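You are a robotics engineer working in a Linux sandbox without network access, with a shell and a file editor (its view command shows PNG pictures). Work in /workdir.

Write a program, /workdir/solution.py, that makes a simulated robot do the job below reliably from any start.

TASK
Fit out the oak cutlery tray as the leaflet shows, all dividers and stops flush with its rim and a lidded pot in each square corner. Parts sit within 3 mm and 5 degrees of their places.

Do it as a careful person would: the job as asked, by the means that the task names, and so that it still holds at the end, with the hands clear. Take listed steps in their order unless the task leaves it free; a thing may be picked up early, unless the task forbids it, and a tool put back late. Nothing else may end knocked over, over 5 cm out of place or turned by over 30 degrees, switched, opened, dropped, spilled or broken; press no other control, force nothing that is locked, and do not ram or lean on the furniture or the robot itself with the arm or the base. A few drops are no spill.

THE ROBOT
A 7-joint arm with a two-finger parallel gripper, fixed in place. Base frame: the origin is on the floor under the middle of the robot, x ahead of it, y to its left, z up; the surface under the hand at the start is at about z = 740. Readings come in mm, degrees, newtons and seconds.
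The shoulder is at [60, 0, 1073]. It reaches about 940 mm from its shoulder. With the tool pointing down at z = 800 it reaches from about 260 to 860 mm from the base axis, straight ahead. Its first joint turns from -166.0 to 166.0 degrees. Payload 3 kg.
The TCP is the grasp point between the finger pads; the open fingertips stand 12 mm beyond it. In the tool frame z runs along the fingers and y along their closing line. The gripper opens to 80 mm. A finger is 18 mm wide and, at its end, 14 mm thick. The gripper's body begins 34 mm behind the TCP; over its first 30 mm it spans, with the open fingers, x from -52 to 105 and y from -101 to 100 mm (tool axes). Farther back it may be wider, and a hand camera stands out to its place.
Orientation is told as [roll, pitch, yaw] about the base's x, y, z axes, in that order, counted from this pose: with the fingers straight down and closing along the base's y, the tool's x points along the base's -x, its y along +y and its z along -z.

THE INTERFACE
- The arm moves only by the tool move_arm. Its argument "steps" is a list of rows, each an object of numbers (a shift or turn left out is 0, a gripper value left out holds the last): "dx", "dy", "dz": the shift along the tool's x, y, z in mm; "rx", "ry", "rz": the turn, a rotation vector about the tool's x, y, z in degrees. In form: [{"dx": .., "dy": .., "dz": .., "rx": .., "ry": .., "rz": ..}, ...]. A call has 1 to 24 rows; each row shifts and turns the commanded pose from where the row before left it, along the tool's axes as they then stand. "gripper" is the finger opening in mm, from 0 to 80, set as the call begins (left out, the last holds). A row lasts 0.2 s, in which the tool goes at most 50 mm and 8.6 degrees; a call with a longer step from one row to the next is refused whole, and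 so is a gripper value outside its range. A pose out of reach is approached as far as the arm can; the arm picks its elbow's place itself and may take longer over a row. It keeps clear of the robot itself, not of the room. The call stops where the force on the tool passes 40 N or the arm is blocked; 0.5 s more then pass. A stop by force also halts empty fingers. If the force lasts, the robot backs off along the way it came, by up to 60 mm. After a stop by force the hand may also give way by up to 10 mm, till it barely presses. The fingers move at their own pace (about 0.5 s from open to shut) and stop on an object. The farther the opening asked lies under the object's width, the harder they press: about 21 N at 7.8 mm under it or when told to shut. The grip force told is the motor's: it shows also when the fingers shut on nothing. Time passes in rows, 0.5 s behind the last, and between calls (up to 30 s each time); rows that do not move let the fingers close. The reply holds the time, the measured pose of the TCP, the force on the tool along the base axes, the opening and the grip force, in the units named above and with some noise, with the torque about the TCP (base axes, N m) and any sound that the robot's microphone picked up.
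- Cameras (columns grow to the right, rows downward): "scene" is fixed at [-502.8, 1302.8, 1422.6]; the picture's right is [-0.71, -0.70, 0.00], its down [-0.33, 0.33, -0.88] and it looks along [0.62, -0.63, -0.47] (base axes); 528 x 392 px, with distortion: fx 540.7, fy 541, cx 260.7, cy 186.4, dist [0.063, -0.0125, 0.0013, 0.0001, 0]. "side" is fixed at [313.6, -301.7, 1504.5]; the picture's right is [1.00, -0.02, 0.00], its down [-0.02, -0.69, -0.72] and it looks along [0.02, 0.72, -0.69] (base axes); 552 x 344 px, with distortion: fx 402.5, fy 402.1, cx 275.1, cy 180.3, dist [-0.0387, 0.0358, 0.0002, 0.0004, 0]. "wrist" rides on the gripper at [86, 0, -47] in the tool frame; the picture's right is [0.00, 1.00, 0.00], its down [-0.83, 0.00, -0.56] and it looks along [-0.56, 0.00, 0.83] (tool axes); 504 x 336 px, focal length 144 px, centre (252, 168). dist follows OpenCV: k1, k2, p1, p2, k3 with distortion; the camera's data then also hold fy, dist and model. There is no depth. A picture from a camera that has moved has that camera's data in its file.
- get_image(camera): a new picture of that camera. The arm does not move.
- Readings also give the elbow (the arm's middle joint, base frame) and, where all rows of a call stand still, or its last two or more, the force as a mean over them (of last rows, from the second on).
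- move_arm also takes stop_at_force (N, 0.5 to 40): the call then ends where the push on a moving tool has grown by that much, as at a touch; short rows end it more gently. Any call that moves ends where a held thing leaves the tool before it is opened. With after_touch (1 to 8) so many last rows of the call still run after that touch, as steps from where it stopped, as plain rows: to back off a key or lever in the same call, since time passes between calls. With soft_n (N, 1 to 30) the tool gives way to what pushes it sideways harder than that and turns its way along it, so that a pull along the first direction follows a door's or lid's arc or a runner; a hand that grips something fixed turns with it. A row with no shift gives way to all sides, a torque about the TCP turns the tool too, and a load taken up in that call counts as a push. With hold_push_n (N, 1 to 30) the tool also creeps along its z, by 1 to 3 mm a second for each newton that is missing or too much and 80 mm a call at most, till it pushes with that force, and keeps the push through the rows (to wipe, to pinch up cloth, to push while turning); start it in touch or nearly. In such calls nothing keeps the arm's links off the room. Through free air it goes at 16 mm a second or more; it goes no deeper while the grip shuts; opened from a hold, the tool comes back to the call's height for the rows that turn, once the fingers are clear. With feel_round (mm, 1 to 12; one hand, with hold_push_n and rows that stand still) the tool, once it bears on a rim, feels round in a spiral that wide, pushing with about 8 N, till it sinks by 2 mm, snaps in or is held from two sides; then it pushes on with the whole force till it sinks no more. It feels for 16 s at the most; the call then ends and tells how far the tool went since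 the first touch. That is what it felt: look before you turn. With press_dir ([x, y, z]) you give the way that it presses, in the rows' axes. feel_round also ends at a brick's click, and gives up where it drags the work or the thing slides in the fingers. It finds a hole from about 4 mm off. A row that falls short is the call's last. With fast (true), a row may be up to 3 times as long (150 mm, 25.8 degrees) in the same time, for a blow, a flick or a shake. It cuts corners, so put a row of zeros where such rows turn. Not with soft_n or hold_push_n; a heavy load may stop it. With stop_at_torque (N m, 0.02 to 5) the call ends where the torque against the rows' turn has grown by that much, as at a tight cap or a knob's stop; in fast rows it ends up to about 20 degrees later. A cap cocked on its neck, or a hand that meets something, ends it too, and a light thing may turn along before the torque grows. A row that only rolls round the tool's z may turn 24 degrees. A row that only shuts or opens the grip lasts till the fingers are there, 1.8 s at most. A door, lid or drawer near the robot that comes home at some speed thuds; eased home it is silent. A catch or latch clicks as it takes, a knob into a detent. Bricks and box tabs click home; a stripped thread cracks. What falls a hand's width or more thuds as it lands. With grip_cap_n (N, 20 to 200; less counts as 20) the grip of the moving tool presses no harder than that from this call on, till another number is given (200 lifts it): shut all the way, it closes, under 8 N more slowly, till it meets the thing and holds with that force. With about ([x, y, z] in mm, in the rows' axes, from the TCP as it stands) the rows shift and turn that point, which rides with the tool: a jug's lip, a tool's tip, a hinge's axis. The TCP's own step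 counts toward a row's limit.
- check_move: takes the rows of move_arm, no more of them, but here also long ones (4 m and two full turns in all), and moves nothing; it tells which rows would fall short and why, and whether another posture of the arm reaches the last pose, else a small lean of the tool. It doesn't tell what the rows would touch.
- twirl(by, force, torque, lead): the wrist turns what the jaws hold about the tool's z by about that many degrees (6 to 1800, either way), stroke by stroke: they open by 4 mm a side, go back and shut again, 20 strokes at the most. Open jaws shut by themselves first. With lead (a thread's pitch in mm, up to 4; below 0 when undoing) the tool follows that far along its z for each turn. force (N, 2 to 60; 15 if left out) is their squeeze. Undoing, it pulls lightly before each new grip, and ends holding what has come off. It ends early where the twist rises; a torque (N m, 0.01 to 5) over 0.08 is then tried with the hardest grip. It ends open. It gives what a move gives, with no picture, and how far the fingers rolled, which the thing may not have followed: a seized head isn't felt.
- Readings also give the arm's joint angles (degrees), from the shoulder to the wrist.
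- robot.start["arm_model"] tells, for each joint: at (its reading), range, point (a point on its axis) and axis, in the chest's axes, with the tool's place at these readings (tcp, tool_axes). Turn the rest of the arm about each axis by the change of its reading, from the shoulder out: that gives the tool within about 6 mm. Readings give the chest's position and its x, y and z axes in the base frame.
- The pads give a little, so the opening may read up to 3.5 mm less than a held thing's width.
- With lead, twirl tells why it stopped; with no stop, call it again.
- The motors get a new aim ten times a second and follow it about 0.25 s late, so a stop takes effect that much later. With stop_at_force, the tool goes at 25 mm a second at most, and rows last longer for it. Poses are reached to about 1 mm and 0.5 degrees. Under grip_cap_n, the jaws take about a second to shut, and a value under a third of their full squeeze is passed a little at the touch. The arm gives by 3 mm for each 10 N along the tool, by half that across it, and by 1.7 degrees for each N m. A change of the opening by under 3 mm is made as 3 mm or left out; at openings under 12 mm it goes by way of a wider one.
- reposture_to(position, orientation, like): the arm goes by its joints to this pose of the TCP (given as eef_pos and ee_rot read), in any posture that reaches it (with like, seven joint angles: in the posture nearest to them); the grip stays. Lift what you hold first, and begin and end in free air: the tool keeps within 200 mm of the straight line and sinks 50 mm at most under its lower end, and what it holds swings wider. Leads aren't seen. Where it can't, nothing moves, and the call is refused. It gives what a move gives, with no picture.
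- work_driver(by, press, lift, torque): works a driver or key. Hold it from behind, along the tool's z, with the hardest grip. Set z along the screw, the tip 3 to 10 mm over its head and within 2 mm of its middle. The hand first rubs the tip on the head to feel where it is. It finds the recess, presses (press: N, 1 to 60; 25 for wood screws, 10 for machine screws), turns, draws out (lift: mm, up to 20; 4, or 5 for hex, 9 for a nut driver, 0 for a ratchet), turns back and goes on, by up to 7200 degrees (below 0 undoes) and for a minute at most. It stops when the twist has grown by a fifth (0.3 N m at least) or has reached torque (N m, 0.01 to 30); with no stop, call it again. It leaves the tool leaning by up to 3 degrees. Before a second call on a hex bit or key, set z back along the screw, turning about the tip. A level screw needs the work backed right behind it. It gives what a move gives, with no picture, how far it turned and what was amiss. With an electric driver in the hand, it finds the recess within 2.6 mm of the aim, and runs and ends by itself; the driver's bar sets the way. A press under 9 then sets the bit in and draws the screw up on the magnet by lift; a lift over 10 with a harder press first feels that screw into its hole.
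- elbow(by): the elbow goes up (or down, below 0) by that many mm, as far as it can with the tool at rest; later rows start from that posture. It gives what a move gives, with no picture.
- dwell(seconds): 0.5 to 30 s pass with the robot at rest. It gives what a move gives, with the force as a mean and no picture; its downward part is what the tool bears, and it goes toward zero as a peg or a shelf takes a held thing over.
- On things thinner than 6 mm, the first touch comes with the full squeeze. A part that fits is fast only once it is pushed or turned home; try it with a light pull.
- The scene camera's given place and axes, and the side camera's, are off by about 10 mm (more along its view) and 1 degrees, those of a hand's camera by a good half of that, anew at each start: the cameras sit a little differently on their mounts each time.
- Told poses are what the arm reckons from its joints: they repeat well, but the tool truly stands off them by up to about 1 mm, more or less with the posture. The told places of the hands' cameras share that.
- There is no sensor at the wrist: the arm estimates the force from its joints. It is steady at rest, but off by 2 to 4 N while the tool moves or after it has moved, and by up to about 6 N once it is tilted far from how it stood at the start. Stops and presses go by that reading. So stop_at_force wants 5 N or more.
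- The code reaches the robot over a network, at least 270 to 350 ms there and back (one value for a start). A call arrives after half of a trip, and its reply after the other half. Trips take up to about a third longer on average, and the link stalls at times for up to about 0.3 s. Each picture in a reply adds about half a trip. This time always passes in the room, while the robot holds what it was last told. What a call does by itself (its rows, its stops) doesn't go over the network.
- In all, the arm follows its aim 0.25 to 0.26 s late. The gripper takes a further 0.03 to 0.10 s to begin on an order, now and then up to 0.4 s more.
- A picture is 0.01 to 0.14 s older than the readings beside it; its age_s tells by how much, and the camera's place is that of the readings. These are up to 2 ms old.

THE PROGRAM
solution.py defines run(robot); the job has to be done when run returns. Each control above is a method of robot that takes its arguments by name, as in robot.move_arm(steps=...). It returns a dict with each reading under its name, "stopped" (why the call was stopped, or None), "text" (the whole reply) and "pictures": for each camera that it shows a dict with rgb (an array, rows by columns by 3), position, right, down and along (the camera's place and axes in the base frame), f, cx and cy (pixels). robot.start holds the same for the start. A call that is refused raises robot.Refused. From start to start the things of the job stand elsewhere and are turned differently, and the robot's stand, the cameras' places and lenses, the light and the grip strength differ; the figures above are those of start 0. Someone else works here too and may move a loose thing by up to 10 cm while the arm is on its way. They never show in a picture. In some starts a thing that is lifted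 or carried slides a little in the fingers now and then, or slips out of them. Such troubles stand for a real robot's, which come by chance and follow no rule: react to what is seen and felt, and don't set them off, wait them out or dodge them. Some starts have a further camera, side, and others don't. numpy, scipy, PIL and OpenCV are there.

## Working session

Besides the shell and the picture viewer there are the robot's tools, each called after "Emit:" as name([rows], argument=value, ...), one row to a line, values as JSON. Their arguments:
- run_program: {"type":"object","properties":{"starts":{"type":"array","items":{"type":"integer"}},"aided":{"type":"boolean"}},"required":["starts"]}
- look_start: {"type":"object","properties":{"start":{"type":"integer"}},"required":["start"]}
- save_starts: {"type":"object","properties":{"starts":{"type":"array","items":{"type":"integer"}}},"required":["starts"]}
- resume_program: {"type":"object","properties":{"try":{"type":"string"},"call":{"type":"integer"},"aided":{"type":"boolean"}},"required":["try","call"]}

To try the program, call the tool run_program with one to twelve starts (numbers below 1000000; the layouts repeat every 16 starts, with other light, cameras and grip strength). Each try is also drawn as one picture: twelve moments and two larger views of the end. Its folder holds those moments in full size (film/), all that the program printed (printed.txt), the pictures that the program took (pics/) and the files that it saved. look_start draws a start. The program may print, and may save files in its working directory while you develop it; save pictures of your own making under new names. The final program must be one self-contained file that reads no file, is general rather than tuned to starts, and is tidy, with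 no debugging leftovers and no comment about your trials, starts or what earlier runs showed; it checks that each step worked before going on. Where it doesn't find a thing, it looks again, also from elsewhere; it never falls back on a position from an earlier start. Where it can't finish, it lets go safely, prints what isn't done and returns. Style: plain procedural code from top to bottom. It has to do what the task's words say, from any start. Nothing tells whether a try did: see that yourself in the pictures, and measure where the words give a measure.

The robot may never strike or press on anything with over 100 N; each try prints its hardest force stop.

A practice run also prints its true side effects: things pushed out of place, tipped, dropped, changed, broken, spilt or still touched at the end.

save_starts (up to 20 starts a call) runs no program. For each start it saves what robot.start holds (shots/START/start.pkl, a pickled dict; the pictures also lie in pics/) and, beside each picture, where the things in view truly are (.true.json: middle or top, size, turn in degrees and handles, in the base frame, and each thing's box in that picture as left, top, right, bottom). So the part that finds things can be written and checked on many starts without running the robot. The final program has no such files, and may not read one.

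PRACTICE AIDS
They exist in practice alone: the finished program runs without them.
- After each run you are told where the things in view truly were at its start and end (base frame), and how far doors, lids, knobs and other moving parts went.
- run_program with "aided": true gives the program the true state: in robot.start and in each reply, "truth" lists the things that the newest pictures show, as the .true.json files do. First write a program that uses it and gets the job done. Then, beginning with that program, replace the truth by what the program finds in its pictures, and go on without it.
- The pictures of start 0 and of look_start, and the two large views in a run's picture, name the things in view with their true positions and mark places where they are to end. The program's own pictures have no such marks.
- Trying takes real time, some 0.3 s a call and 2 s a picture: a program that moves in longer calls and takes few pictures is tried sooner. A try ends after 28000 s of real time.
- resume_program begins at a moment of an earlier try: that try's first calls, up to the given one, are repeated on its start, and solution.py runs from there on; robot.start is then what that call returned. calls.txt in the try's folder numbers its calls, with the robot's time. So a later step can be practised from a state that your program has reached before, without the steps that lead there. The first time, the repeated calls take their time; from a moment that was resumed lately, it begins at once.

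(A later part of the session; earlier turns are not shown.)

```bash
cd /workdir/dev; cat g_plan.py
```

```text
# ---------------------------------------------------------------- choosing grips

KNOB = 13.0
CELL, PLAN_HALF = 2.0, 1200.0


def relief(things, grow=cv2.dilate):
    """A plan of the heights of these things, each grown a little."""
    heights = np.full((int(2 * PLAN_HALF / CELL),) * 2, TABLE, np.float32)
    blocks = [carry(placed(thing), corners(block)) for thing in things for block in SHAPES[thing["kind"]]["boxes"]]
    for points in sorted(blocks, key=lambda points: points[:, 2].max()):
        cells = np.rint((points[:, :2] + PLAN_HALF) / CELL).astype(np.int32)
        cv2.fillConvexPoly(heights, cv2.convexHull(cells), points[:, 2].max())
    return grow(heights, np.ones((3, 3)))


def clearance(heights, points):
    """How high each point stands over the plan."""
    return points[..., 2] - sample(heights, (points[..., :2] + PLAN_HALF) / CELL, cv2.INTER_NEAREST)


@functools.lru_cache(None)
def hand_points(opening):
    """Points on the outside of the hand."""
    points = [FOREARM_END]
    for low, high in (*hand_boxes(opening), *CAMERA_AND_WRIST):
        grid = lattice(*[np.linspace(a, b, int((b - a) / (10 if high[2] > -50 else 30)) + 2) for a, b in zip(low, high)])
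        points.append(grid[((grid == low) | (grid == high)).any(1)])
    return np.concatenate(points)


def new_grip(point, approach, closing, width, cost, final):
    """A way to hold a part, with the fingertips at that point of its frame.

    A final grip is one with which the part can be fitted in. The fingers come to the pose "entry";
    where that differs from "pose", the part is turned as they close.
    """
    pose = shift(*point - 12 * approach)
    pose[:3, :3] = np.c_[np.cross(closing, approach), closing, approach]
    return {"pose": pose, "entry": pose, "width": width, "opening": width + 14, "cost": cost, "final": final}


def side_grips(kind):
    """Grips on two opposite faces, from all round and at several depths and places."""
    low, high = SHAPES[kind]["boxes"][0] if kind == "lid" else bounds(kind)
    # A divider is best held where the camera just sees its end or its outer notch.
    camera_x, best, others = (inv(state["camera to tool"]) @ state["mount"])[0, 3], 0.0, ()
    if kind in LONG:
        best, others = camera_x - 18 - HALF_LENGTH[kind], (-124, -110, -90, -60, -15, 10, 30, 50, 90, 110, 124)
    elif kind == "cross":
        best, others = max(-17.0, camera_x - 4 + LANES[0]), (-152, -135, -118, -79, -52, 17, 52, 79, 118, 135, 152)
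    elif kind == "stop":
        others = (-22, 22)
    axes = [axis for axis in range(3) if high[axis] - low[axis] < 66 and (axis < 2 or kind in HALF_LENGTH)]
    depths = (24, 13, 6.5) if kind in HALF_LENGTH else (16, 9, 6)
    for axis, sign, angle, along, depth in itertools.product(axes, (1, -1), range(0, 360, 15), (best, *others), depths):
        if along != best and (axis == 0 or angle % 45):
            continue
        closing = np.eye(3)[axis] * sign
        approach = turn(*closing * angle)[:3, :3] @ ([0, 1, 0] if axis == 2 else [0, 0, -1])
        anchor = (low + high) / 2 + [along * (sign if kind == "cross" else 1), 0, 0]
        entry = np.min(np.where(approach > 0, anchor - low, high - anchor) / np.maximum(np.abs(approach), 1e-9))
        final = angle == 0 and kind != "lid" and (axis == 1 or kind == "pot") and (sign > 0 or kind not in LONG)
        final = final and abs(along) < high[0] - 15
        cost = (depths[0] - depth) / 3 + abs(along - best * final) / 15 + (5 if along != best and final else 0)
        yield new_grip(anchor + min(depth - entry, entry + 7) * approach, approach, closing, high[axis] - low[axis], cost, final)


def knob_grips():
    for yaw, pitch in itertools.product(range(0, 360, 15), (-45, -30, -15, 0, 15, 30, 45)):
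        _, closing, approach = (turn(z=yaw) @ FINGERS_DOWN @ turn(y=pitch))[:3, :3].T
        point = np.array([0, 0, LID_PLATE + 1.3 + 9 * abs(np.sin(np.radians(pitch)))]) + 5 * approach * [1, 1, 0]
        yield new_grip(point, approach, closing, KNOB, -3.0, pitch == 0)


def askew(grip, kind):
    """Grips like this one on a plank that leans. One taken by its faces is righted, one taken by its edges is not."""
    section = lattice([0], span(4, 1), np.arange(PLANK + 1))
    by_faces, depth = grip["width"] < 10, 12 - carry(inv(grip["pose"]), section)[:, 2].min()
    if abs(grip["pose"][0, 0]) < 0.99 or by_faces != (depth > 10):
        return
    for angle in (-45, -30, -15, 15, 30, 45) if by_faces else (-24, -12, 12, 24):
        entry = grip["pose"] @ turn(x=angle)
        _, across, deep = carry(inv(entry), section).T
        tips = deep.min() + depth if by_faces else max(deep[across.argmin()], deep[across.argmax()]) + 4
        across = across[deep < tips + 1]
        entry = entry @ shift(0, (across.min() + across.max()) / 2, tips - 12)
        held_so = {} if by_faces else {"pose": entry, "width": np.ptp(across)}
        yield {**grip, **held_so, "entry": entry, "opening": np.ptp(across) + 13, "cost": grip["cost"] + 2 + abs(angle) / 4}


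@functools.lru_cache(None)
def grips(kind):
    """All grips in which only the finger pads meet the part, each also with the fingers opened less wide."""
    found = [*side_grips(kind), *(knob_grips() if kind == "lid" else ())]
    found += [other for grip in found if kind in HALF_LENGTH for other in askew(grip, kind)]
    found = [grip for grip in found
             if not within(SHAPES[kind]["boxes"], carry(grip["entry"], hand_points(round(grip["opening"])))).any()]
    return found + [{**grip, "opening": grip["opening"] - 7, "cost": grip["cost"] + 3} for grip in found]


def hand_cost(tool, opening, heights):
    """The cost of bringing the hand to that pose along its fingers; infinite where it can't get there."""
    back = tool @ shift(z=-50)
    cost = lean(tool) / 15 + max(strain(tool), strain(back))
    if cost == np.inf:
        return cost
    points = hand_points(round(opening))
    room = min(clearance(heights, carry(at, points)).min() for at in (tool, tool @ shift(z=-20), back))
    return cost + max(0.0, 5 - room) if room > 1 else np.inf


def grip_cost(grip, pose, heights):
    return grip["cost"] + hand_cost(pose @ grip["entry"], grip["opening"], heights)


def mistrust(grip, part):
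    """The cost of a grip for being like those that have failed on the part."""
    return sum(4 * (grip is failed) + 4 * (norm((grip["pose"] - failed["pose"])[:3, 3]) < 15)
               for failed in part["failed grips"] if failed["width"] == grip["width"])


def crowding(tool):
    """How much that isn't listed, such as the leaflet, seems to stand where the hand's body would be."""
    body = carry(tool, lattice(np.linspace(-67, 120, 9), np.linspace(-116, 116, 11), [-28]))
    behind = carry(inv(state["site"]), body)[:, 1] > 180
    return occupancy(body[behind], state["views"], not_table).sum() / 3 if behind.any() else 0.0


def resting(kind, tipped):
    """The pose of a part that is turned so, with its middle over the origin and its lowest corner at that level."""
    points = np.concatenate([corners(block) for block in SHAPES[kind]["boxes"]])
    return shift(*-carry(tipped, bounds(kind).mean(0))[:2], -carry(tipped, points)[:, 2].min()) @ tipped


def stances(kind):
    """The ways in which a part may be set down at a spot, each with a cost for what is then left to do.

    A divider or stop is set down beside the rack: upright, or with its top edge on the rack's feet,
    or else so that it tips over and lies flat.
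    """
    if kind in HALF_LENGTH:
        ways = [turn(z=yaw) for yaw in (90, -90)]
        ways += [way @ shift(z=PLANK) @ turn(x=180) for way in ways if kind == "stop"]
        propped = shift(PLANK / 2 - 11, 0, 4) @ turn(y=-90) @ shift(z=-PLANK / 2)
        wrong_way = turn(y=90 if kind == "stop" else 180)
        return ([(0, shift(14) @ way) for way in ways]
                + [(26 - tilt / 4, shift(z=RACK_TOP) @ turn(y=tilt) @ propped @ way) for tilt in (0, 12, 24) for way in ways]
                + [(40, shift(16) @ resting(kind, turn(y=20) @ way @ wrong_way)) for way in ways])
    tilts, others = ((15,), SIDES[2:]) if kind == "pot" else ((25, 40, 55, 70), [turn(y=180)])
    options = [(tilt / 3, turn(z=yaw) @ turn(y=tilt) @ turn(z=-yaw)) for tilt in tilts for yaw in (0, 90, 180, 270)]
    options += [(0, np.eye(4))] + [(40, pose) for pose in others]
    return [(cost, resting(kind, pose)) for cost, pose in options]


def bench(along=0.0):
    """A frame on the table at the side of the cross divider's rack, with x pointing away from rack and tray."""
    for rack in state["things"]:
        if rack["kind"] == "cross rack":
            sides = [rack["pose"] @ shift(along) @ turn(z=yaw) @ shift(19) for yaw in (90, -90)]
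            return max(sides, key=lambda side: norm((side - state["site"])[:2, 3]))
    raise Setback("there is no rack to set it down by")


def bench_room(part):
    """A place beside the rack for a divider or stop, the points that have to be clear for it, and what stands on them."""
    places = []
    for along in {"cross": (26,), "stop": CROSS_FEET[::-1]}.get(part["kind"], (4,)):
        points = carry(bench(along), lattice(range(6, 66, 5), span(max(56, HALF_LENGTH[part["kind"]] + 4), 4), [0]))
        in_the_way = [thing for thing in loose_ware(part) if clearance(relief([thing]), points).min() < -1]
        places.append((bench(along), points, in_the_way))
    return min(places, key=lambda place: len(place[2]))


def free_spots(heights, keep_off):
    """Places on the table with room around them, each with a cost; none near the points `keep_off`."""
    points, size = plan_points(state["site"], 620, 170, 10)
    free = occupancy(points, state["views"], lambda warmth, light: 1 + 0 * warmth) > 0.9
    free &= (occupancy(points, state["views"], not_table) < 0.4) & (clearance(heights, points) > -1)
    free &= norm(points[:, :2] - SHOULDER[:2], axis=1) < 800
    for point in keep_off[::5]:
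        free &= norm((points - point)[:, :2], axis=1) > 70
    room = 10 * cv2.distanceTransform(np.pad(free.reshape(size), 1).astype(np.uint8), cv2.DIST_L2, 5)[1:-1, 1:-1].ravel()
    cost = np.maximum(0, 80 - room) / 8 + np.abs(norm(points[:, :2] - SHOULDER[:2], axis=1) - 540) / 60
    best = [i for i in peaks(np.where(room >= 45, -cost, -np.inf), points, 10, 50) if room[i] >= 45]
    return [(cost[i], shift(*points[i]) @ turn(z=yaw)) for i in best for yaw in range(0, 360, 15)]


def free_grips(part, *without):
    """The grips that the hand can get to, with their costs, the best first."""
    heights = relief(known(part, *without))
    options = [(grip_cost(grip, placed(part), heights) + mistrust(grip, part), grip) for grip in grips(part["kind"])]
    return sorted((option for option in options if option[0] < np.inf), key=lambda option: option[0])


def plan_move(part, options, keep_off=()):
    """Chooses one of the grips, and a pose on the table in which to set the part down for a better one."""
    kind, heights = part["kind"], relief(known(part))
    pairs = [(cost + left + lean(stance @ grip["pose"]) / 15, grip, stance)
             for cost, grip in options for left, stance in stances(kind)
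             if carry(stance @ grip["pose"], hand_points(round(grip["opening"])))[:, 2].min() > 1]
    spots = [(0, bench_room(part)[0])] if kind in HALF_LENGTH else free_spots(heights, keep_off)
    spots = [(cost + norm((spot - placed(part))[:2, 3]) / 120, spot) for cost, spot in spots]
    best = np.inf, None, None
    for cost, grip, stance in sorted(pairs, key=lambda pair: pair[0])[:4000 // (len(spots) + 20)]:
        cost += crowding(placed(part) @ grip["entry"])
        for spot_cost, spot in spots:
            if cost + spot_cost < best[0]:
                total = cost + spot_cost + hand_cost(spot @ stance @ grip["pose"], grip["width"] + 12, heights)
                if total < best[0]:
                    best = total, grip, spot @ stance
    log("   detour", len(pairs), len(spots), best[0], *([] if best[1] is None else [as_step(best[1]["pose"]), best[1]["width"], as_step(inv(state["site"]) @ best[2]), lean(placed(part) @ best[1]["entry"]), twist(placed(part) @ best[1]["entry"]), lean(best[2] @ best[1]["pose"]), twist(best[2] @ best[1]["pose"])]))  #D
    return best[1:]


def loose_ware(part):
    """The pots and lids on the table, but for this part."""
    return [thing for thing in known(part) if thing["kind"] in ("pot", "lid") and thing["on"] == "table"]


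def neighbours(part):
    """The loose pots and lids near the part; first those whose going would free the most grips."""
    near = [thing for thing in loose_ware(part) if covers(part, thing["pose"][None, :3, 3], 110)[0]]
    return sorted(near, key=lambda thing: (-len(free_grips(part, thing)), norm((thing["pose"] - placed(part))[:2, 3])))


def plan_righting(part):
    """For a plank that leans on the rack's feet, top edge up: where the fingers start, and the slide that rights it."""
    pose, outward = inv(bench()) @ placed(part), bench()[:3, 0]
    out, _, up = carry(pose, foot(part)).T
    if pose[0, 2] > -0.2 or pose[2, 2] < 0.2 or np.abs(out - 24).max() > 22 or up.max() > 12:
        return None
    middle = (inv(bench()) @ bench(1))[1, 3] * pose[1, 3]
    places = (-20, 5, -45, -70) if is_long(part["kind"]) else [x for x in CROSS_FEET if abs(x - middle) < 20]
    heights, slide, options = relief(known(part)), shift(*outward * -out.max()), [(np.inf, None)]
    for (rank, along), height, yaw in itertools.product(enumerate(places), (3, 7, 12), (0, 180)):
        tool = bench(along) @ shift(out.max() + 14.5, 0, height) @ turn(z=yaw) @ FINGERS_DOWN @ shift(z=-12)
        cost = hand_cost(tool, 0, heights) + hand_cost(shift(*outward * 3.5) @ slide @ tool, 0, heights)
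        options.append((cost + height / 2 + rank, tool))
    cost, tool = min(options, key=lambda option: option[0])
    log("   righting", cost, out, pose[2, 2])  #D
    return (tool, slide) if cost < np.inf else None


def lengthwise(pose):
    """The turn about the vertical that goes with the pose's x."""
    return turn(z=np.degrees(np.arctan2(pose[1, 0], pose[0, 0])))


def presses(part):
    """Poses of the shut fingers on top of the part, each with a cost."""
    kind, pose = part["kind"], placed(part)
    for along in np.unique(span(0.6, 0.3) * extent(kind)[0] / 2 * is_long(kind)):
        middle = carry(pose, bounds(kind).mean(0) + [along, 0, 0])
        depth = first_hit(pose, SHAPES[kind]["boxes"], middle + [0, 0, 400], middle[None], 0.0)[0]
        spot = shift(z=400 * (1 - min(depth, 1))) @ shift(*middle) @ lengthwise(pose)
        for yaw, (pitch, aside) in itertools.product(range(0, 360, 15), ((0, 0), (0, 6), (0, -6), (15, -9), (30, -9))):
            yield abs(along) / 15 + abs(aside) / 3, spot @ turn(z=yaw) @ FINGERS_DOWN @ turn(y=pitch) @ shift(-aside, 0, -12)


def pushes(part, side):
    """Poses of the shut fingers just off one end of the part, each with a cost."""
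    pose, (low, high) = placed(part), bounds(part["kind"])
    face = carry(pose, lattice([side * high[0]], *np.linspace(low[1:], high[1:], 12).T))
    heights = np.linspace(face[:, 2].min() + 2, face[:, 2].max() - 4, 4)
    for (cost, height), yaw in itertools.product(enumerate(heights), (0, 90, 180, 270)):
        spot = shift(*face[face[:, 2] > height - 2, :2].mean(0), height) @ lengthwise(pose)
        yield cost, spot @ shift(side * (18 if yaw % 180 else 13)) @ turn(z=yaw) @ FINGERS_DOWN @ shift(z=-12)


def laid_flat(part):
    """The pose in which the part would lie on the bare table, tipped onto its nearest face."""
    pose, middle = placed(part), bounds(part["kind"]).mean(0)
    axis = np.abs(pose[2, :3]).argmax()
    tipped = np.eye(4)
    tipped[:3, :3] = Rotation.align_vectors([0, 0, np.sign(pose[2, axis])], pose[:3, axis])[0].as_matrix() @ pose[:3, :3]
    return shift(*carry(pose, middle)[:2], TABLE + extent(part["kind"])[axis] / 2) @ tipped @ shift(*-middle)


def plan_slide(part):
    """For a part that no grip reaches, the best slide: its cost, where the fingers start, the slide, and whether they press.

    Any part can be pushed at its ends; one that lies about level can also be pressed on and drawn along.
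    """
    kind, pose, heights = part["kind"], placed(part), relief(known(part))
    level = np.abs(pose[2, :3]).max() > 0.93
    rest, bare = laid_flat(part) if level else pose, np.full_like(heights, TABLE)
    usable = sorted((grip_cost(grip, rest, bare) + 10 * (not grip["final"]), i) for i, grip in enumerate(grips(kind)))
    usable = [grips(kind)[i] for cost, i in usable if cost < 45]
    usable = usable[::len(usable) // 200 + 1]
    inner = edge_samples(kind)["inner"]
    touching, options = np.minimum(clearance(heights, carry(pose, inner)), 0).sum(), []
    for angle in np.arange(0, 360, 22.5 if level else 180):
        for length in range(20, 130, 10):
            slide = shift(*(lengthwise(pose) @ turn(z=angle))[:3, 0] * length)
            body = carry(slide @ pose, inner)
            off_site = (np.abs(carry(inv(state["site"]), body.mean(0))[:2]) > [620, 140]).any()
            if off_site or np.minimum(clearance(heights, body), 0).sum() < touching - 25:
                break
            lift = max(0.0, -clearance(heights, carry(slide @ rest, inner)).min()) * level
            end = shift(z=lift) @ slide @ rest
            costs = sorted(grip_cost(grip, end, heights) + 10 * (not grip["final"]) for grip in usable)
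            cost = np.minimum((costs + [60] * 4)[:4], 60).mean() + 3 * min(lift, 10)
            options.append((cost + crowding(shift(z=30) @ end) + length / 20, angle, slide))
    on_top = [(cost + 3, tool, True) for cost, tool in presses(part) if level and hand_cost(tool, 0, heights) < np.inf]
    log("   slides", len(usable), len(options), len(on_top), sorted((round(o[0]), o[1]) for o in options)[:4])  #D
    for cost, angle, slide in sorted(options, key=lambda option: option[0]):
        at_end = [(*push, False) for push in pushes(part, 1 if angle else -1) if angle % 180 == 0]
        stages = [as_pose(as_step(slide) * share) for share in np.linspace(0, 1, 6)]
        ways = [(extra + max(hand_cost(stage @ tool, 0, heights) for stage in stages), tool, pressing)
                for extra, tool, pressing in on_top + at_end]
        extra, tool, pressing = min(ways, key=lambda way: way[0], default=(np.inf, None, False))
        if extra < np.inf:
            return cost, tool, slide, pressing
    return np.inf, None, None, False
```

```bash
cd /workdir/dev; cat h_task.py
```

```text
# ---------------------------------------------------------------- picking up and setting down


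def pick(robot, part, grip):
    """Takes the part where it lies, after a last look at it."""
    part.update(on="table", pose=placed(part))
    travel(robot, part["pose"] @ grip["entry"] @ shift(z=-50), gripper=grip["opening"])
    view, before = look(robot), part["pose"]
    steps = steps_of(span(3, 0.5), span(3, 0.5), yaw=span(1, 0.5)) @ parent_axes(part)
    part["pose"] = part["pose"] @ as_pose(search(part, [view], steps))
    tilt = 0.1 if np.abs(before[2, :3]).max() > 0.9999 else 1.5
    support = refine(part, [view], (3, 3, 0.3, tilt, tilt, 3))
    log("pre-grasp", part["kind"], view["n"], support, as_step(inv(before) @ part["pose"]))  #D
    if support < state["least support"]:
        part.update({"pose": before, "lost": True, "failed grips": part["failed grips"] + [grip]})
        raise Setback("it is no longer where it was")

    tool, righted = part["pose"] @ grip["entry"], grip["entry"] is not grip["pose"]
    move(robot, tool @ shift(z=-40), tool, stop_at_force=8)
    x, _, z, _, pitch, _ = miss = as_step(inv(tool) @ state["tool"])
    if np.abs(miss).max() < 4:
        set_fingers(robot, 0)
        if righted and state["opening"] > 4:
            rise(robot, 15, pace=4, stop_at_force=12)
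    log("gripped", state["opening"], grip["width"], miss, as_step(inv(grip["pose"]) @ grip["entry"]))  #D
    if abs(state["opening"] - grip["width"] + 0.5) > 2.5:
        part.update({"lost": True, "failed grips": part["failed grips"] + [grip]})
        let_go(robot, grip)
        raise Setback("the fingers did not get hold of it")
    in_hand = inv(grip["pose"] @ as_pose([x, 0, z, 0, pitch, 0]))
    part.update(on="hand", origin=tool @ in_hand, grip=grip, pose=in_hand)
    rise(robot, 50)


def shove(robot, part, tool, slide, pressing=False):
    """Slides the part with the shut fingers, which either press on it or push against it."""
    log("slide", as_step(inv(state["site"]) @ tool), state["site"][:3, :3].T @ slide[:3, 3], pressing)  #D
    part.update({"on": "table", "pose": placed(part), "lost": True, "failed grips": []})
    travel(robot, tool @ shift(z=-40), gripper=0)
    touched = not move(robot, tool @ shift(z=10 * pressing), pace=3, stop_at_force=6)
    log("   down", touched, as_step(inv(tool) @ state["tool"]), state["reply"]["ft_force"])  #D
    if touched == pressing:
        rise(robot, -2 * pressing)
        move(robot, slide @ state["aim"], pace=3, stop_at_force=16 if pressing else 11)
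        log("   slid", as_step(inv(slide @ tool) @ state["tool"]), state["reply"]["ft_force"])  #D
        part["pose"] = shift(*(state["tool"] - tool)[:2, 3] * 0.8) @ part["pose"]
    if not pressing:
        move(robot, shift(*-4 * slide[:3, 3] / norm(slide[:3, 3])) @ state["aim"], pace=3)
    rise(robot, 45, pace=10)


def let_go(robot, grip):
    set_fingers(robot, min(grip["opening"], grip["width"] + 12))
    move(robot, state["aim"] @ shift(z=-50), pace=15)


def fit_held(part, views, freedom=1.0):
    """Fits the part in the hand. It is taken to have slid or pivoted far only where the pictures clearly say so."""
    start, fits = part["pose"], []
    for widths, favour in (((0.7,), 0.04), ((10, 2), 0.0)):
        part["pose"] = start
        for wide in widths:
            pads, reach = inv(part["pose"]), span(wide, wide / 10)
            pivots = [as_step(pads @ turn(y=pitch) @ part["pose"]) for pitch in span(wide, wide / 14)]
            slides = steps_of(np.unique(reach * freedom), span(0.8 * freedom, 0.4), reach) @ parent_axes(part)
            part["pose"] = part["pose"] @ as_pose(search(part, views, (np.array(pivots)[:, None] + slides).reshape(-1, 6)))
        sigma = (0.1 + freedom, 1, 2, 0.3, 1, 2 if part["grip"]["width"] == KNOB else 0.3)
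        fits.append((refine(part, views, sigma, (2, 1.5, 1.5, 1.5)) + favour, part["pose"]))
    log("   fits", [(s, as_step(inv(start) @ p)[[0, 2, 4]]) for s, p in fits])  #D
    support, part["pose"] = max(fits, key=lambda fit: fit[0])
    return support


def hover(robot, part, pose):
    """Pictures of the held part against three backgrounds, ending a little above the pose."""
    tool, views = pose @ inv(part["pose"]), []
    travel(robot, shift(z=26) @ tool @ shift(12 if lean(tool) > 20 else 28))
    for target in (state["aim"], shift(z=21) @ tool @ shift(8, 12), shift(z=16) @ tool):
        if views:
            move(robot, target, pace=20)
        views.append(look(robot))
    return views


def set_down(robot, part, rest):
    """Sets the held part down in that pose."""
    fit_held(part, hover(robot, part, shift(z=45) @ rest))
    tool = rest @ inv(part["pose"])
    move(robot, shift(z=12) @ tool, pace=10)
    move(robot, tool, pace=3, stop_at_force=8)
    part.update(on="table", pose=placed(part, state["tool"]))
    log("set down", as_step(inv(rest) @ part["pose"]), state["reply"]["ft_force"])  #D
    unsteady = np.abs(rest[2, :3]).max() < 0.99 or part["kind"] in HALF_LENGTH
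    part["lost"] = unsteady or np.abs(as_step(inv(rest) @ part["pose"])).max() > 4
    let_go(robot, part["grip"])


def move_aside(robot, things, keep_off):
    """Moves the first of these pots and lids that can be moved away from the points; tells whether one was."""
    for thing in things:
        grip, rest = plan_move(thing, free_grips(thing), keep_off)
        if grip is not None:
            log("make room", thing["kind"])  #D
            pick(robot, thing, grip)
            set_down(robot, thing, rest)
            return True
    return False


def advance(robot, part):
    """Takes the part in a grip to fit it in with, or else takes one step toward that; tells whether it is held."""
    kind, options = part["kind"], free_grips(part)
    finals = [(cost + crowding(placed(part) @ grip["entry"]), grip) for cost, grip in options if grip["final"]]
    log("plan", kind, len(options), [round(c) for c, _ in finals[:8]])  #D
    cost, grip = min(finals, key=lambda option: option[0], default=(np.inf, None))
    righting = plan_righting(part) if kind in HALF_LENGTH and cost > 5 else None
    if righting:
        shove(robot, part, *righting)
        return False
    if grip is not None:
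        pick(robot, part, grip)
        return True

    keep_off = carry(placed(part), edge_samples(kind)["point"])
    if kind in HALF_LENGTH:
        _, room, in_the_way = bench_room(part)
        keep_off = np.r_[keep_off, room]
        if move_aside(robot, in_the_way, keep_off):
            return False
    grip, rest = plan_move(part, options)
    if grip is not None:
        pick(robot, part, grip)
        set_down(robot, part, rest)
        return False

    near, (cost, *slide) = neighbours(part), plan_slide(part)
    if not ((cost > 50 or free_grips(part, *near)) and move_aside(robot, near, keep_off)):
        if cost == np.inf:
            raise Setback("the hand can't get at it")
        shove(robot, part, *slide)
    return False


# ---------------------------------------------------------------- fitting in

SYMMETRY = {"cross": (0, 180), "stop": (0, 180), "pot": (0, 90, 180, 270), "lid": (0, 90, 180, 270)}
# For each attempt: the nudge along and across the part, and the force at which to stop.
ATTEMPTS = ((0, 0, 8), (0, 0, 8), (0.5, 0, 10), (-0.5, 0, 10), (0, 0.6, 12), (0, -0.6, 12), (1.3, 0, 15))


def track_tray(views):
    tray = state["tray"]
    tray["pose"] = shift(*tray["pose"][:2, 3], TABLE) @ turn(z=heading(tray["pose"]))
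    steps = steps_of(span(4, 0.5), span(4, 0.5), span(1, 0.5), yaw=span(1.5, 0.25))
    before = tray["pose"]  #D
    tray["pose"] = tray["pose"] @ as_pose(search(tray, views, steps))
    support = refine(tray, views, (3, 3, 1, 0.2, 0.2, 1))
    log("   tray", support, as_step(inv(before) @ tray["pose"]))  #D
    if support < state["least support"]:
        tray["lost"] = True
        raise Setback("the tray is no longer where it was")


def insert(robot, part, host, seat):
    """Lowers the held part into its seat, a pose in the frame of the tray or of a pot."""
    kind, half, away = part["kind"], extent(part["kind"])[0] / 2, 1.0
    depth = LID_PLUG if kind == "lid" else RIM - FLOOR

    def tool_at(height, nudge=np.eye(4)):
        return placed(host) @ seat @ shift(z=height) @ nudge @ inv(part["pose"])

    turns = [turn(z=angle) for angle in SYMMETRY.get(kind, (0,))]
    seat = seat @ min(turns, key=lambda turned: strain(within_reach(tool_at(0, turned))))
    for along, across, force in ATTEMPTS:
        views = hover(robot, part, placed(host) @ seat @ shift(z=depth))
        track_tray(views)
        if host is not state["tray"]:
            before = host["pose"]  #D
            refine(host, views, (0.6, 0.6, 0.2, 0.1, 0.1, 0.6), (1.5, 1.5, 1.5))
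            log("   pot", as_step(inv(before) @ host["pose"]))  #D
        before = part["pose"]  #D
        support = fit_held(part, views)
        log("hover", kind, views[-1]["n"], support, as_step(inv(before) @ part["pose"]), along * away, across)  #D
        if support < 0.8 * state["least support"]:
            raise Setback("it can't be made out in the fingers")

        # After a catch the part is moved away from the end that caught, and a divider is swung at that end.
        nudge = shift(along * away, across)
        if half > 100:
            nudge = shift(along * away, across / 2) @ turn(z=np.degrees(-away * across / 2 / half))
        settle(robot, tool_at(depth + 4, nudge), carry(part["pose"], foot(part)), (0.3, 0.25))

        # The fingers that hold a pot stay above the rim; a lid is pressed home.
        fingers = (inv(placed(host)) @ tool_at(0) @ shift(z=12))[2, 3]
        end = max(0.0, RIM + 2 - fingers) if kind == "pot" else 1.0
        for height, allowed in [(-1.0, 3.5)] if kind == "lid" else [(depth - 11, depth - 6), (end, end + 9)]:
            rise(robot, (tool_at(height) - state["aim"])[2, 3], pace=3, stop_at_force=force)
            view = look(robot)
            support = fit_held(part, [view], 0.0)
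            heights = carry(inv(placed(host) @ seat) @ placed(part, state["tool"]), foot(part))[:, 2]
            log("down", view["n"], support, state["reply"]["ft_force"], height, heights)  #D
            if heights.max() > allowed:
                break
        else:
            part.update(on="tray", pose=inv(state["tray"]["pose"]) @ placed(host) @ seat)
            return let_go(robot, part["grip"])
        if np.ptp(heights) > 3:
            away = -np.sign(foot(part)[heights.argmax(), 0])
        rise(robot, depth + 20 - heights.min(), pace=10)
    raise Setback("it does not go in")


def is_seated(part, views):
    """Whether the pictures show the part right down in the seat that it is listed in.

    If a raised or tilted pose suits them clearly better, the part is given that one.
    """
    seat, kind, fits = part["pose"], part["kind"], []
    half_x, half_y, _ = extent(kind) / 2
    tilts = np.degrees(span(6, 1))
    steps = steps_of(z=np.arange(0, 12, 0.5), roll=tilts / half_y if half_y > 20 else (0,), pitch=tilts / half_x)
    for start, favour in ((seat, 0.05), (seat @ as_pose(search(part, views, steps)), 0.0)):
        part["pose"] = start
        support = refine(part, views, (0.5, 0.5, 0.3, *np.degrees([0.3 / max(half_y, 28), 0.3 / half_x]), 0.5), (1.5, 1.5, 1.5))
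        fits.append((support + favour, part["pose"]))
    support, part["pose"] = max(fits, key=lambda fit: fit[0])
    raised = (carry(inv(seat) @ part["pose"], foot(part)) - foot(part))[:, 2]
    upright = kind in HALF_LENGTH or right_way_round(part, views) > 0.6
    log("seated", kind, views[-1]["n"], [f[0] for f in fits], raised, upright)  #D
    return support > 1.1 * state["least support"] and raised.max() < 3 and upright


def inspect(robot, part):
    """Looks at a part that is listed in its seat, from two opposite sides."""
    middle = shift(*placed(part)[:2, 3], TABLE) @ turn(z=heading(placed(part)))
    views = [look_from(robot, middle @ turn(z=yaw), -95, 0, 185, 0) for yaw in (82, -98)]
    track_tray(views)
    return is_seated(part, views)


def has_got_in(robot, part, host, seat, slack):
    """Whether a part that was last known within `slack` of its seat turns out to sit in it."""
    for angle in SYMMETRY.get(part["kind"], (0,)):
        pose, before = placed(host) @ seat @ turn(z=angle), dict(part)
        if np.abs(carry(placed(part), foot(part)) - carry(pose, foot(part)))[:, :2].max() < slack and lean(placed(part)) < 20:
            part.update(on="tray", pose=inv(state["tray"]["pose"]) @ pose, lost=False)
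            if inspect(robot, part):
                return True
            part.update(before)
    return False


# ---------------------------------------------------------------- the job

NAMES = {"cross": "cross divider", "plain": "plain divider", "left": "left housed divider",
         "right": "right housed divider", "stop": "lane stop", "pot": "pot", "lid": "lid"}
JOBS = [("cross", shift(0, CROSS_Y, FLOOR))]
JOBS += [(kind, shift(LANES[lane], 0, FLOOR) @ turn(z=90)) for kind, lane in (("plain", 1), ("plain", 2), ("left", 0), ("right", 3))]
JOBS += [("stop", shift(side * 132.2, STOP_Y, FLOOR)) for side in (-1, 1)]
JOBS += [("pot", shift(side * 131.2, 101.2, FLOOR)) for side in (-1, 1)]
JOBS += [("lid", shift(z=POT - LID_PLUG))] * 2
TRIES = 24


def fit_part(robot, part, host, seat):
    """Gets the part into its seat, starting afresh after each setback; tells whether it is there."""
    for _ in range(TRIES):
        try:
            for thing in held():
                set_down(robot, thing, thing["origin"])
            if state["tray"]["lost"]:
                find_tray_again(robot)
            for thing in state["things"]:
                if thing["lost"] and thing is not part:
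                    find_again(robot, thing)
            if part["lost"]:
                if has_got_in(robot, part, host, seat, 25):
                    return True
                find_again(robot, part)
                if has_got_in(robot, part, host, seat, 8):
                    return True
            if advance(robot, part):
                insert(robot, part, host, seat)
                if inspect(robot, part):
                    return True
                part["lost"] = True
        except (Setback, robot.Refused) as setback:
            print(f"{NAMES[part['kind']]}: {setback}")
            log("SETBACK", part["kind"], setback)  #D
    return False


def next_part(kind):
    """The loose part of that kind that is nearest to the tray; one yet to be found if none is listed."""
    loose = [thing for thing in state["things"] if thing["kind"] == kind and thing["on"] == "table"]
    if not loose:
        loose = [{**new_thing(kind, state["site"]), "lost": True}]
        state["things"] += loose
    return min(loose, key=lambda thing: norm((thing["pose"] - state["site"])[:2, 3]))


def fit_out(robot, undone):
    """Does the jobs in their order, striking each off the list, and then checks them all once more."""
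    find_tray(robot)
    survey(robot)
    pots, fitted = [], []
    for kind, seat in JOBS:
        part, host = next_part(kind), pots.pop(0) if kind == "lid" else state["tray"]
        if not fit_part(robot, part, host, seat):
            return
        undone.remove(kind)
        fitted.append((part, host, seat))
        if kind == "pot":
            pots.append(part)

    views = circle(robot, state["tray"]["pose"], 210, 125)
    track_tray(views)
    for part, host, seat in fitted:
        if part["kind"] == "pot" or is_seated(part, views) or has_got_in(robot, part, host, seat, 25):
            continue
        part["lost"] = True
        if part["kind"] == "cross" or not fit_part(robot, part, host, seat):
            undone.append(part["kind"])


def withdraw(robot):
    """Sets down what the hand may still hold and lifts it clear."""
    for part in held():
        set_down(robot, part, part["origin"])
    rise(robot, max(0.0, TABLE + 260 - state["aim"][2, 3]), pace=30)


def run(robot):
    robot = Recorder(robot)  #D
    note(robot.start)
    state["camera to tool"] = inv(make_view(robot.start["pictures"]["wrist"])["told"]) @ state["tool"]
    undone = [kind for kind, _ in JOBS]
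    for step in (functools.partial(fit_out, undone=undone), withdraw):
        try:
            step(robot)
        except (Setback, robot.Refused) as setback:
            print(f"Stopped: {setback}")
        except Exception:  #D
            import traceback; traceback.print_exc(file=sys.stdout)  #D
    print("Not fitted: " + ", ".join(NAMES[kind] for kind in undone) if undone else "The tray is fitted out.")
    log("END", undone)  #D
    robot.save()  #D
```

```bash
cd /workdir/dev; cat d_arm.py e_survey.py z_dev.py
```

```text
# ---------------------------------------------------------------- moving the arm

SHOULDER, TWISTS = np.array([60.0, 0.0, 1073.0]), (-110, 203)
CAMERA_AND_WRIST = np.array([box(26, 108, -40, 40, -90, -34), box(-60, 60, -60, 60, -270, -100)], float)
FOREARM_END = np.array([turn(z=angle)[:3, :3] @ [135, 0, z] for angle in range(0, 360, 15) for z in (-170, -250)])


class Setback(Exception):
    """A step did not work out."""


def held():
    return [thing for thing in state["things"] if thing["on"] == "hand"]


def note(reply):
    """Keeps a reply's readings; tells whether the call ran to its end."""
    tool = shift(*reply["eef_pos"])
    tool[:3, :3] = Rotation.from_euler("xyz", reply["ee_rot"], degrees=True).as_matrix()
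    state.update(tool=tool @ FINGERS_DOWN, opening=reply["gripper_width"], joints=reply["joint angles"])
    state["reply"] = reply  #D
    if reply["stopped"] or "aim" not in state:
        state["aim"] = state["tool"]
        log("stopped:", (reply["stopped"] or "")[:60], reply["ft_force"], reply["eef_pos"])  #D
    for part in held():
        if state["opening"] < part["grip"]["width"] - 4:
            part.update(on="table", pose=placed(part, state["tool"]), lost=True)
            raise Setback("it slipped out of the fingers")
    return not reply["stopped"]


def move(robot, *poses, pace=45.0, **options):
    """Takes the tool through the poses in straight lines, `pace` mm to a row; False if it was stopped."""
    waypoints = [state["aim"]]
    for pose in poses:
        start = waypoints[-1]
        change = as_step(inv(start) @ pose)
        count = int(max(norm(change[:3]), norm(change[3:]) * 5.5) / pace) + 1
        waypoints += [start @ as_pose(change * (i + 1) / count) for i in range(count)]
    for first in range(0, len(waypoints) - 1, 24):
        stretch = waypoints[first:first + 25]
        rows = [dict(zip(("dx", "dy", "dz", "rx", "ry", "rz"), as_step(inv(a) @ b).tolist()))
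                for a, b in zip(stretch, stretch[1:])]
        state["aim"] = stretch[-1]
        if not note(robot.move_arm(steps=rows, **options)):
            return False
    return True


def set_fingers(robot, opening):
    note(robot.move_arm(steps=[{}, {}, {}], gripper=opening))


def rise(robot, height, pace=20.0, **options):
    return move(robot, shift(z=height) @ state["aim"], pace=pace, **options)


def look(robot):
    """A picture of the hand camera, with the arm at rest. Also keeps the reckoned aim from drifting."""
    note(robot.dwell(seconds=0.5))
    drift = as_step(inv(state["aim"]) @ state["tool"])
    if np.abs(drift).max() > 1.5: log("drift", drift)  #D
    state["aim"] = state["aim"] @ as_pose(drift - 0.75 * np.clip(drift, -1, 1))
    view = make_view(robot.get_image(camera="wrist")["pictures"]["wrist"], opening=state["opening"])
    view["tool"] = view["told"] @ state["camera to tool"]
    view["n"] = robot.count() - 1  #D
    return view


def bearing(pose):
    return np.degrees(np.arctan2(pose[1, 3] - SHOULDER[1], pose[0, 3] - SHOULDER[0]))


def distance(pose):
    return norm(pose[:2, 3] - SHOULDER[:2])


def twist(tool):
    """The hand's turn about the vertical; 0 with its camera toward the robot."""
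    return wrap(heading(tool) - bearing(tool) - 45) + 45


def posture(tool):
    """With the elbow right on top: how far the wrist lies beyond easy reach, and the angles of its three joints."""
    along, offset = tool[:3, 2], np.r_[tool[:2, 3] - SHOULDER[:2], 0] / distance(tool)
    for _ in range(4):
        wrist = tool[:3, 3] - 210 * along - 88 * offset - SHOULDER
        reach, radius = norm(wrist), norm(wrist[:2])
        slope = np.arcsin(wrist[2] / reach) - np.arccos(min(1.0, reach / 786 + 60.6 / reach)) - 0.212
        forearm = np.array([*wrist[:2] / radius * np.cos(slope), np.sin(slope)])
        offset = forearm - (forearm @ along) * along
        offset /= norm(offset) + 1e-9
    sideways = (along[1] * wrist[0] - along[0] * wrist[1]) / radius
    swivel = np.arctan2(sideways, (forearm[2] * (forearm @ along) - along[2]) / np.cos(slope))
    roll = np.degrees(np.arctan2(-offset @ tool[:3, 1], -offset @ tool[:3, 0]))
    return reach - 704, abs(np.degrees(swivel)), np.degrees(np.arccos(forearm @ along)), roll


def strain(tool):
    """How awkward the pose is for the arm; infinite where it doesn't reach or the wrist is at a limit."""
    (beyond, swivel, bend, roll), upright = posture(tool), twist(tool)
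    roll = upright + wrap(roll - upright)
    margins = np.array([-beyond, 135 - swivel, bend - swivel / 4, 170 - bend,
                        min(roll, upright) - TWISTS[0], TWISTS[1] - max(roll, upright)])
    if margins.min() < 0 or tool[2, 2] > 0.1:
        return np.inf
    return abs(roll - 30) / 100 + np.maximum(0, [40, 45, 15, 15, 12, 12] - margins).sum() / 10


def within_reach(tool):
    """The pose, drawn toward the robot or pushed away from it as far as the arm needs."""
    push = max(0.0, 310 - distance(tool)) - 1.1 * max(0.0, posture(tool)[0])
    return shift(*turn(z=bearing(tool))[:3, 0] * push) @ tool


def top(thing):
    return carry(placed(thing), corners(bounds(thing["kind"])))[:, 2].max()


def outermost(tool):
    """The corners of the hand and of what it holds, with the tool at this pose."""
    points = [FOREARM_END] + [corners(block) for block in (*hand_boxes(state["opening"]), *CAMERA_AND_WRIST)]
    points += [carry(part["pose"], corners(bounds(part["kind"]))) for part in held()]
    return carry(tool, np.concatenate(points))


def in_front(tool):
    """The pose, drawn forward till it is clear of the leaflet, which leans back behind the tray."""
    if "site" not in state:
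        return tool
    _, behind, height = carry(inv(state["site"]), outermost(tool)).T
    return shift(*state["site"][:3, 1] * min(0.0, (150 + height / 2 - behind).min())) @ tool


def unwind(robot):
    """High above the table, takes the arm by its joints back to its usual posture, with the fingers down."""
    state["aim"] = state["tool"]
    move(robot, within_reach(shift(z=max(0.0, TABLE + 400 - state["aim"][2, 3])) @ state["aim"]), pace=20)
    angle = np.clip(bearing(state["tool"]), -140, 140)
    position = carry(shift(*SHOULDER) @ turn(z=angle), [400, 0, 100])
    note(robot.reposture_to(position=position.tolist(), orientation=[0, 0, wrap(angle + 30)], like=[angle, -10, 0, 110, 0, 70, -30]))
    state["aim"] = state["tool"]
    log("unwound", state["joints"])  #D


def route(start, target):
    """Poses from one to the other. A hand that leans far is set upright for the way."""
    stations = [np.r_[pose[:3, 3], twist(pose), as_step(turn(z=-heading(pose)) @ pose @ FINGERS_DOWN)[3:]]
                for pose in (start, target)]
    if max(lean(start), lean(target)) > 40 and np.abs(stations[1] - stations[0]).max() > 60:
        stations[1:1] = [station * [1, 1, 1, 1, 0, 0, 0] for station in stations]
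    poses = [start]
    for a, b in zip(stations, stations[1:]):
        for values in np.linspace(a, b, int(np.abs((b - a) / [80, 80, 80, 14, 14, 14, 14]).max()) + 2)[1:]:
            place = shift(*values[:3])
            poses.append(place @ turn(z=bearing(place) + values[3]) @ turn(*values[4:]) @ FINGERS_DOWN)
    return poses


def travel(robot, target, **options):
    """Goes to the pose above all known things and in front of the leaflet; with a load, low and gently."""
    level = max([TABLE + POT] + [top(t) for t in state["things"] if t["on"] != "hand"]) + (18 if held() else 70)
    path = [within_reach(shift(z=max(0.0, level - outermost(pose)[:, 2].min())) @ pose)
            for pose in route(state["aim"], target)]
    if len(path) > 2:
        path = path[:1] + [within_reach(in_front(pose)) for pose in path] + path[-1:]
    if not move(robot, *path, target, pace=20 if held() else 45, **options):
        raise Setback("the arm was stopped on its way")
    if norm((state["tool"] - target)[:3, 3]) > 15:
        log("short", state["joints"], as_step(inv(target) @ state["tool"]))  #D
        unwind(robot)
        raise Setback("the arm fell short")


def look_from(robot, frame, x, y, height, yaw):
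    """A picture with the camera over that place of the frame, looking down and toward `yaw`."""
    eye, to_tool = frame @ shift(x, y, height) @ turn(z=yaw), FINGERS_DOWN @ shift(-86, 0, 47)
    wanted = twist(eye @ to_tool)
    travel(robot, within_reach(in_front(eye @ turn(z=np.clip(wanted, TWISTS[0] + 8, TWISTS[1] - 8) - wanted) @ to_tool)))
    return look(robot)


def settle(robot, target, points, tolerance):
    """Brings points that ride with the tool to where the target pose puts them, as seen from above.

    The arm stops a little differently each time, so it comes in anew until it stands well.
    """
    level = turn(z=-heading(target))
    for attempt in range(25):
        move(robot, target, target, target)
        error = carry(level @ state["tool"], points) - carry(level @ target, points)
        if (np.abs(error[:, :2]) <= np.array(tolerance) * (1 + attempt / 15)).all():
            break
        state["aim"] = state["aim"] @ as_pose(as_step(inv(target) @ state["tool"]) / (attempt + 2))
        move(robot, shift(z=2) @ target @ shift(2, 2) @ turn(z=1))
    log("settle", attempt, np.abs(error).max(0))  #D

# ---------------------------------------------------------------- surveying the table


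def spot_tray(robot, frame):
    """Looks at a place from above and gives the tray that fits best there, and the views."""
    frame = shift(*frame[:2, 3], TABLE) @ turn(z=bearing(frame))
    views = [look_from(robot, frame, -130, y, 340, 0) for y in (-220, 220, 0)]
    trays = [new_thing("tray", pose) for pose in guess_trays(views, 2)]
    return max(trays, key=lambda tray: fit_tray(tray, views[-1:], 24)), views


def circle(robot, centre, height, radius):
    frame = shift(*centre[:2, 3], TABLE) @ turn(z=bearing(centre))
    return [look_from(robot, frame @ turn(z=yaw), -radius, 0, height, 0) for yaw in (-80, 0, 90, 175)]


def find_tray(robot):
    """Finds the tray, and with it the hand camera's true mount and the table's colour."""
    pictures = robot.start["pictures"]
    views = [make_view(p, state["tool"] if name == "wrist" else None, state["opening"]) for name, p in pictures.items()]
    places = guess_trays(views, 1) + [turn(z=angle) @ shift(580) for angle in (0, 45, -45, 90, -90)]
    for place in places:
        state["mount"] = np.eye(4)
        tray, views = spot_tray(robot, place)
        views += circle(robot, tray["pose"], 240, 125)
        support, agreeing = calibrate(tray, views)
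        log("tray", support, agreeing, as_step(state["mount"]), as_step(tray["pose"]))  #D
        if support > 0.35 and agreeing > 0.7:
            orient_tray(tray, views)
            state.update({"tray": tray, "site": tray["pose"], "things": [tray], "least support": 0.64 * support})
            learn_table_colour(tray, views)
            return
    raise Setback("the tray is nowhere to be seen")


def slot_contrast(plank, views, x, side, rows, facing):
    """How far a slot-wide strip of a plank differs from the wood before and after it.

    rows are (y, z) places on the face whose normal is `facing`; side mirrors them.
    """
    points = np.array([[x + dx, y * side, z] for dx in (-11, -8, -1.5, 1.5, 8, 11) for y, z in rows])
    others, total, weights = [t for t in state["things"] if t is not plank], 0.0, 1e-3
    for view in views:
        warmth, light, seen = (a.reshape(3, 2, -1) for a in colours(view, carry(plank["pose"], points), others=others))
        clear, ray = seen.all((0, 1)), carry(inv(plank["pose"]), camera(view)[:3, 3]) - points.mean(0)
        squarely = ray * [1, side, 1] @ facing / norm(ray)
        if clear.any() and squarely > 0.15:
            before, middle, after = np.stack([warmth, light], -1)[:, :, clear].mean((1, 2))
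            weight = clear.sum() * squarely * (200 / norm(ray)) ** 4
            total, weights = total + weight * np.sqrt(max(0, (middle - before) @ (middle - after))), weights + weight
    return total / weights


def tell_dividers(robot, planks, kinds, views):
    """Turns the long dividers' frames so that the notch is at +x, and tells them apart by their grooves."""
    def notch(plank, x):
        return max(slot_contrast(plank, views, x, side, [(4, 15), (4, 17), (4, 19)], (0, 1, 0)) for side in (1, -1))

    def groove(plank, side):
        return (slot_contrast(plank, views, STOP_Y, side, [(4, z) for z in range(20, 42, 5)], (0, 1, 0))
                + slot_contrast(plank, views, STOP_Y, side, [(2.2, 43.8), (3, 43.5)], (0, 0, 1)))

    for plank in planks:
        log("notch", notch(plank, CROSS_Y), notch(plank, -CROSS_Y))  #D
        plank["pose"] = plank["pose"] @ turn(z=180 * (notch(plank, -CROSS_Y) > notch(plank, CROSS_Y)))
    views = views + [look_from(robot, plank["pose"], STOP_Y - 25, 0, 150, 0) for plank in planks]
    marks = [{"plain": 0, "left": groove(p, 1) - groove(p, -1), "right": groove(p, -1) - groove(p, 1)} for p in planks]
    log("grooves", [(groove(p, 1), groove(p, -1)) for p in planks])  #D
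    best = max(itertools.permutations(kinds, len(planks)), key=lambda order: sum(m[k] for m, k in zip(marks, order)))
    for plank, kind in zip(planks, best):
        plank["kind"] = kind


def survey(robot):
    """Looks over the table on both sides of the tray and lists the parts."""
    frame = state["site"]
    state["views"] = views = [look_from(robot, frame, x, y, 250, yaw) for x, y, yaw in (
        (560, -70, 180), (480, 120, 180), (300, 110, 180), (400, -40, 180), (470, -170, 90), (320, -170, 90),
        (170, -170, 90), (-160, -140, 90), (-300, -170, 90), (-450, -120, 90), (-300, 60, 180), (-140, 60, 180))]
    racks = []
    for kind, count in (("cross", 1), ("plain", 4), ("pot", 2), ("stop", 2), ("lid", 2)):
        found = find_parts(kind, count, views, frame @ shift(0, 70), 620, 280)
        for part in found if kind in HALF_LENGTH else ():
            yaw = heading(frame) + wrap(heading(inv(frame) @ part["pose"]) - 45, 180) + 45
            racks.append(new_thing(kind + " rack", shift(*part["pose"][:2, 3], TABLE) @ turn(z=yaw)))
        if kind == "plain":
            tell_dividers(robot, found, ("plain", *LONG), views)
    learn_colours(views)
    state["things"] += racks
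    log([(t["kind"], round(heading(inv(frame) @ placed(t)))) for t in state["things"]])  #D


import pickle, os, sys, copy
np.set_printoptions(suppress=True, linewidth=220, precision=2)
DROP = {}
def fmt(a):
    if isinstance(a, (float, np.floating)): return f"{a:.2f}"
    if isinstance(a, (list, tuple)): return "[" + " ".join(fmt(x) for x in a) + "]"
    if isinstance(a, np.ndarray) and a.ndim == 1: return "[" + " ".join(f"{x:.2f}" for x in a) + "]"
    return str(a)
def log(*a):
    with open("dev.txt", "a") as f: f.write(f"{state.get('reply', {}).get('time', 0):.0f}s c{state.get('calls', 0)} " + " ".join(fmt(x) for x in a) + "\n")
def snapshot(part, views):
    keys = ("mount", "table colour", "things", "tray", "site", "camera to tool", "palettes", "least support")
    return copy.deepcopy(({k: state[k] for k in keys}, part, [v["n"] for v in views]))
def versus_truth(robot, part):
    name = {"cross": "cross", "stop": "stop", "pot": "walnut pot", "lid": "lid"}.get(part["kind"], "divider")
    c = carry(placed(part), bounds(part["kind"]).mean(0))
    for _, _, r in robot.calls[::-1][:12]:
        T = [t for t in r.get("truth") or [] if name in t["name"]]
        if T:
            t = min(T, key=lambda t: norm(np.array(t["centre"]) - c))
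            return [t["name"], np.array(t["centre"]) - c, t["yaw"], t["tilt"]]
class Recorder:
    def __init__(self, robot):
        self.robot, self.start, self.Refused, self.calls, self.views = robot, robot.start, robot.Refused, [], 0
        self.random = np.random.default_rng(int(robot.start["pictures"]["wrist"]["rgb"].sum()))
        self.countdown = None
    def count(self): return self.views
    def raw(self, name, **kw):
        r = getattr(self.robot, name)(**kw)
        self.calls.append((name, kw, r)); state["calls"] = state.get("calls", 0) + 1
        self.views += name == "get_image"
        if "sound" in r and r["sound"]: log("SOUND", r["sound"])
        return r
    def __getattr__(self, name):
        def call(**kw):
            if name == "move_arm" and DROP and held() and "gripper" not in kw and "stop_at_force" not in kw:
                part = held()[0]
                if "doom" not in part and part["kind"] in DROP and part["grip"]["final"] and not part.get("tried"):
                    part["doom"] = int(self.random.integers(5, 32 if part["kind"] != "cross" else 25)) if self.random.random() < DROP.get(part["kind"], 0) else 10 ** 6
                rows = kw["steps"]
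                part.setdefault("doom", 10 ** 6)
                if part["doom"] < len(rows):
                    k = part["doom"]; part["doom"] = 10 ** 6
                    if k: self.raw(name, steps=rows[:k])
                    r = self.raw(name, steps=rows[k:k + 2], gripper=part["grip"]["width"] + 5)
                    log("INJECTED DROP", part["kind"], r["eef_pos"])
                    return {**self.raw(name, steps=[{}] * 3, gripper=0), "stopped": "injected drop"}
                part["doom"] -= len(rows)
            return self.raw(name, **kw)
        return call
    def save(self):
        pickle.dump((self.start, self.calls), open("calls.pkl", "wb"))
        pickle.dump(state.get("snapshots", []), open("snapshots.pkl", "wb"))
```

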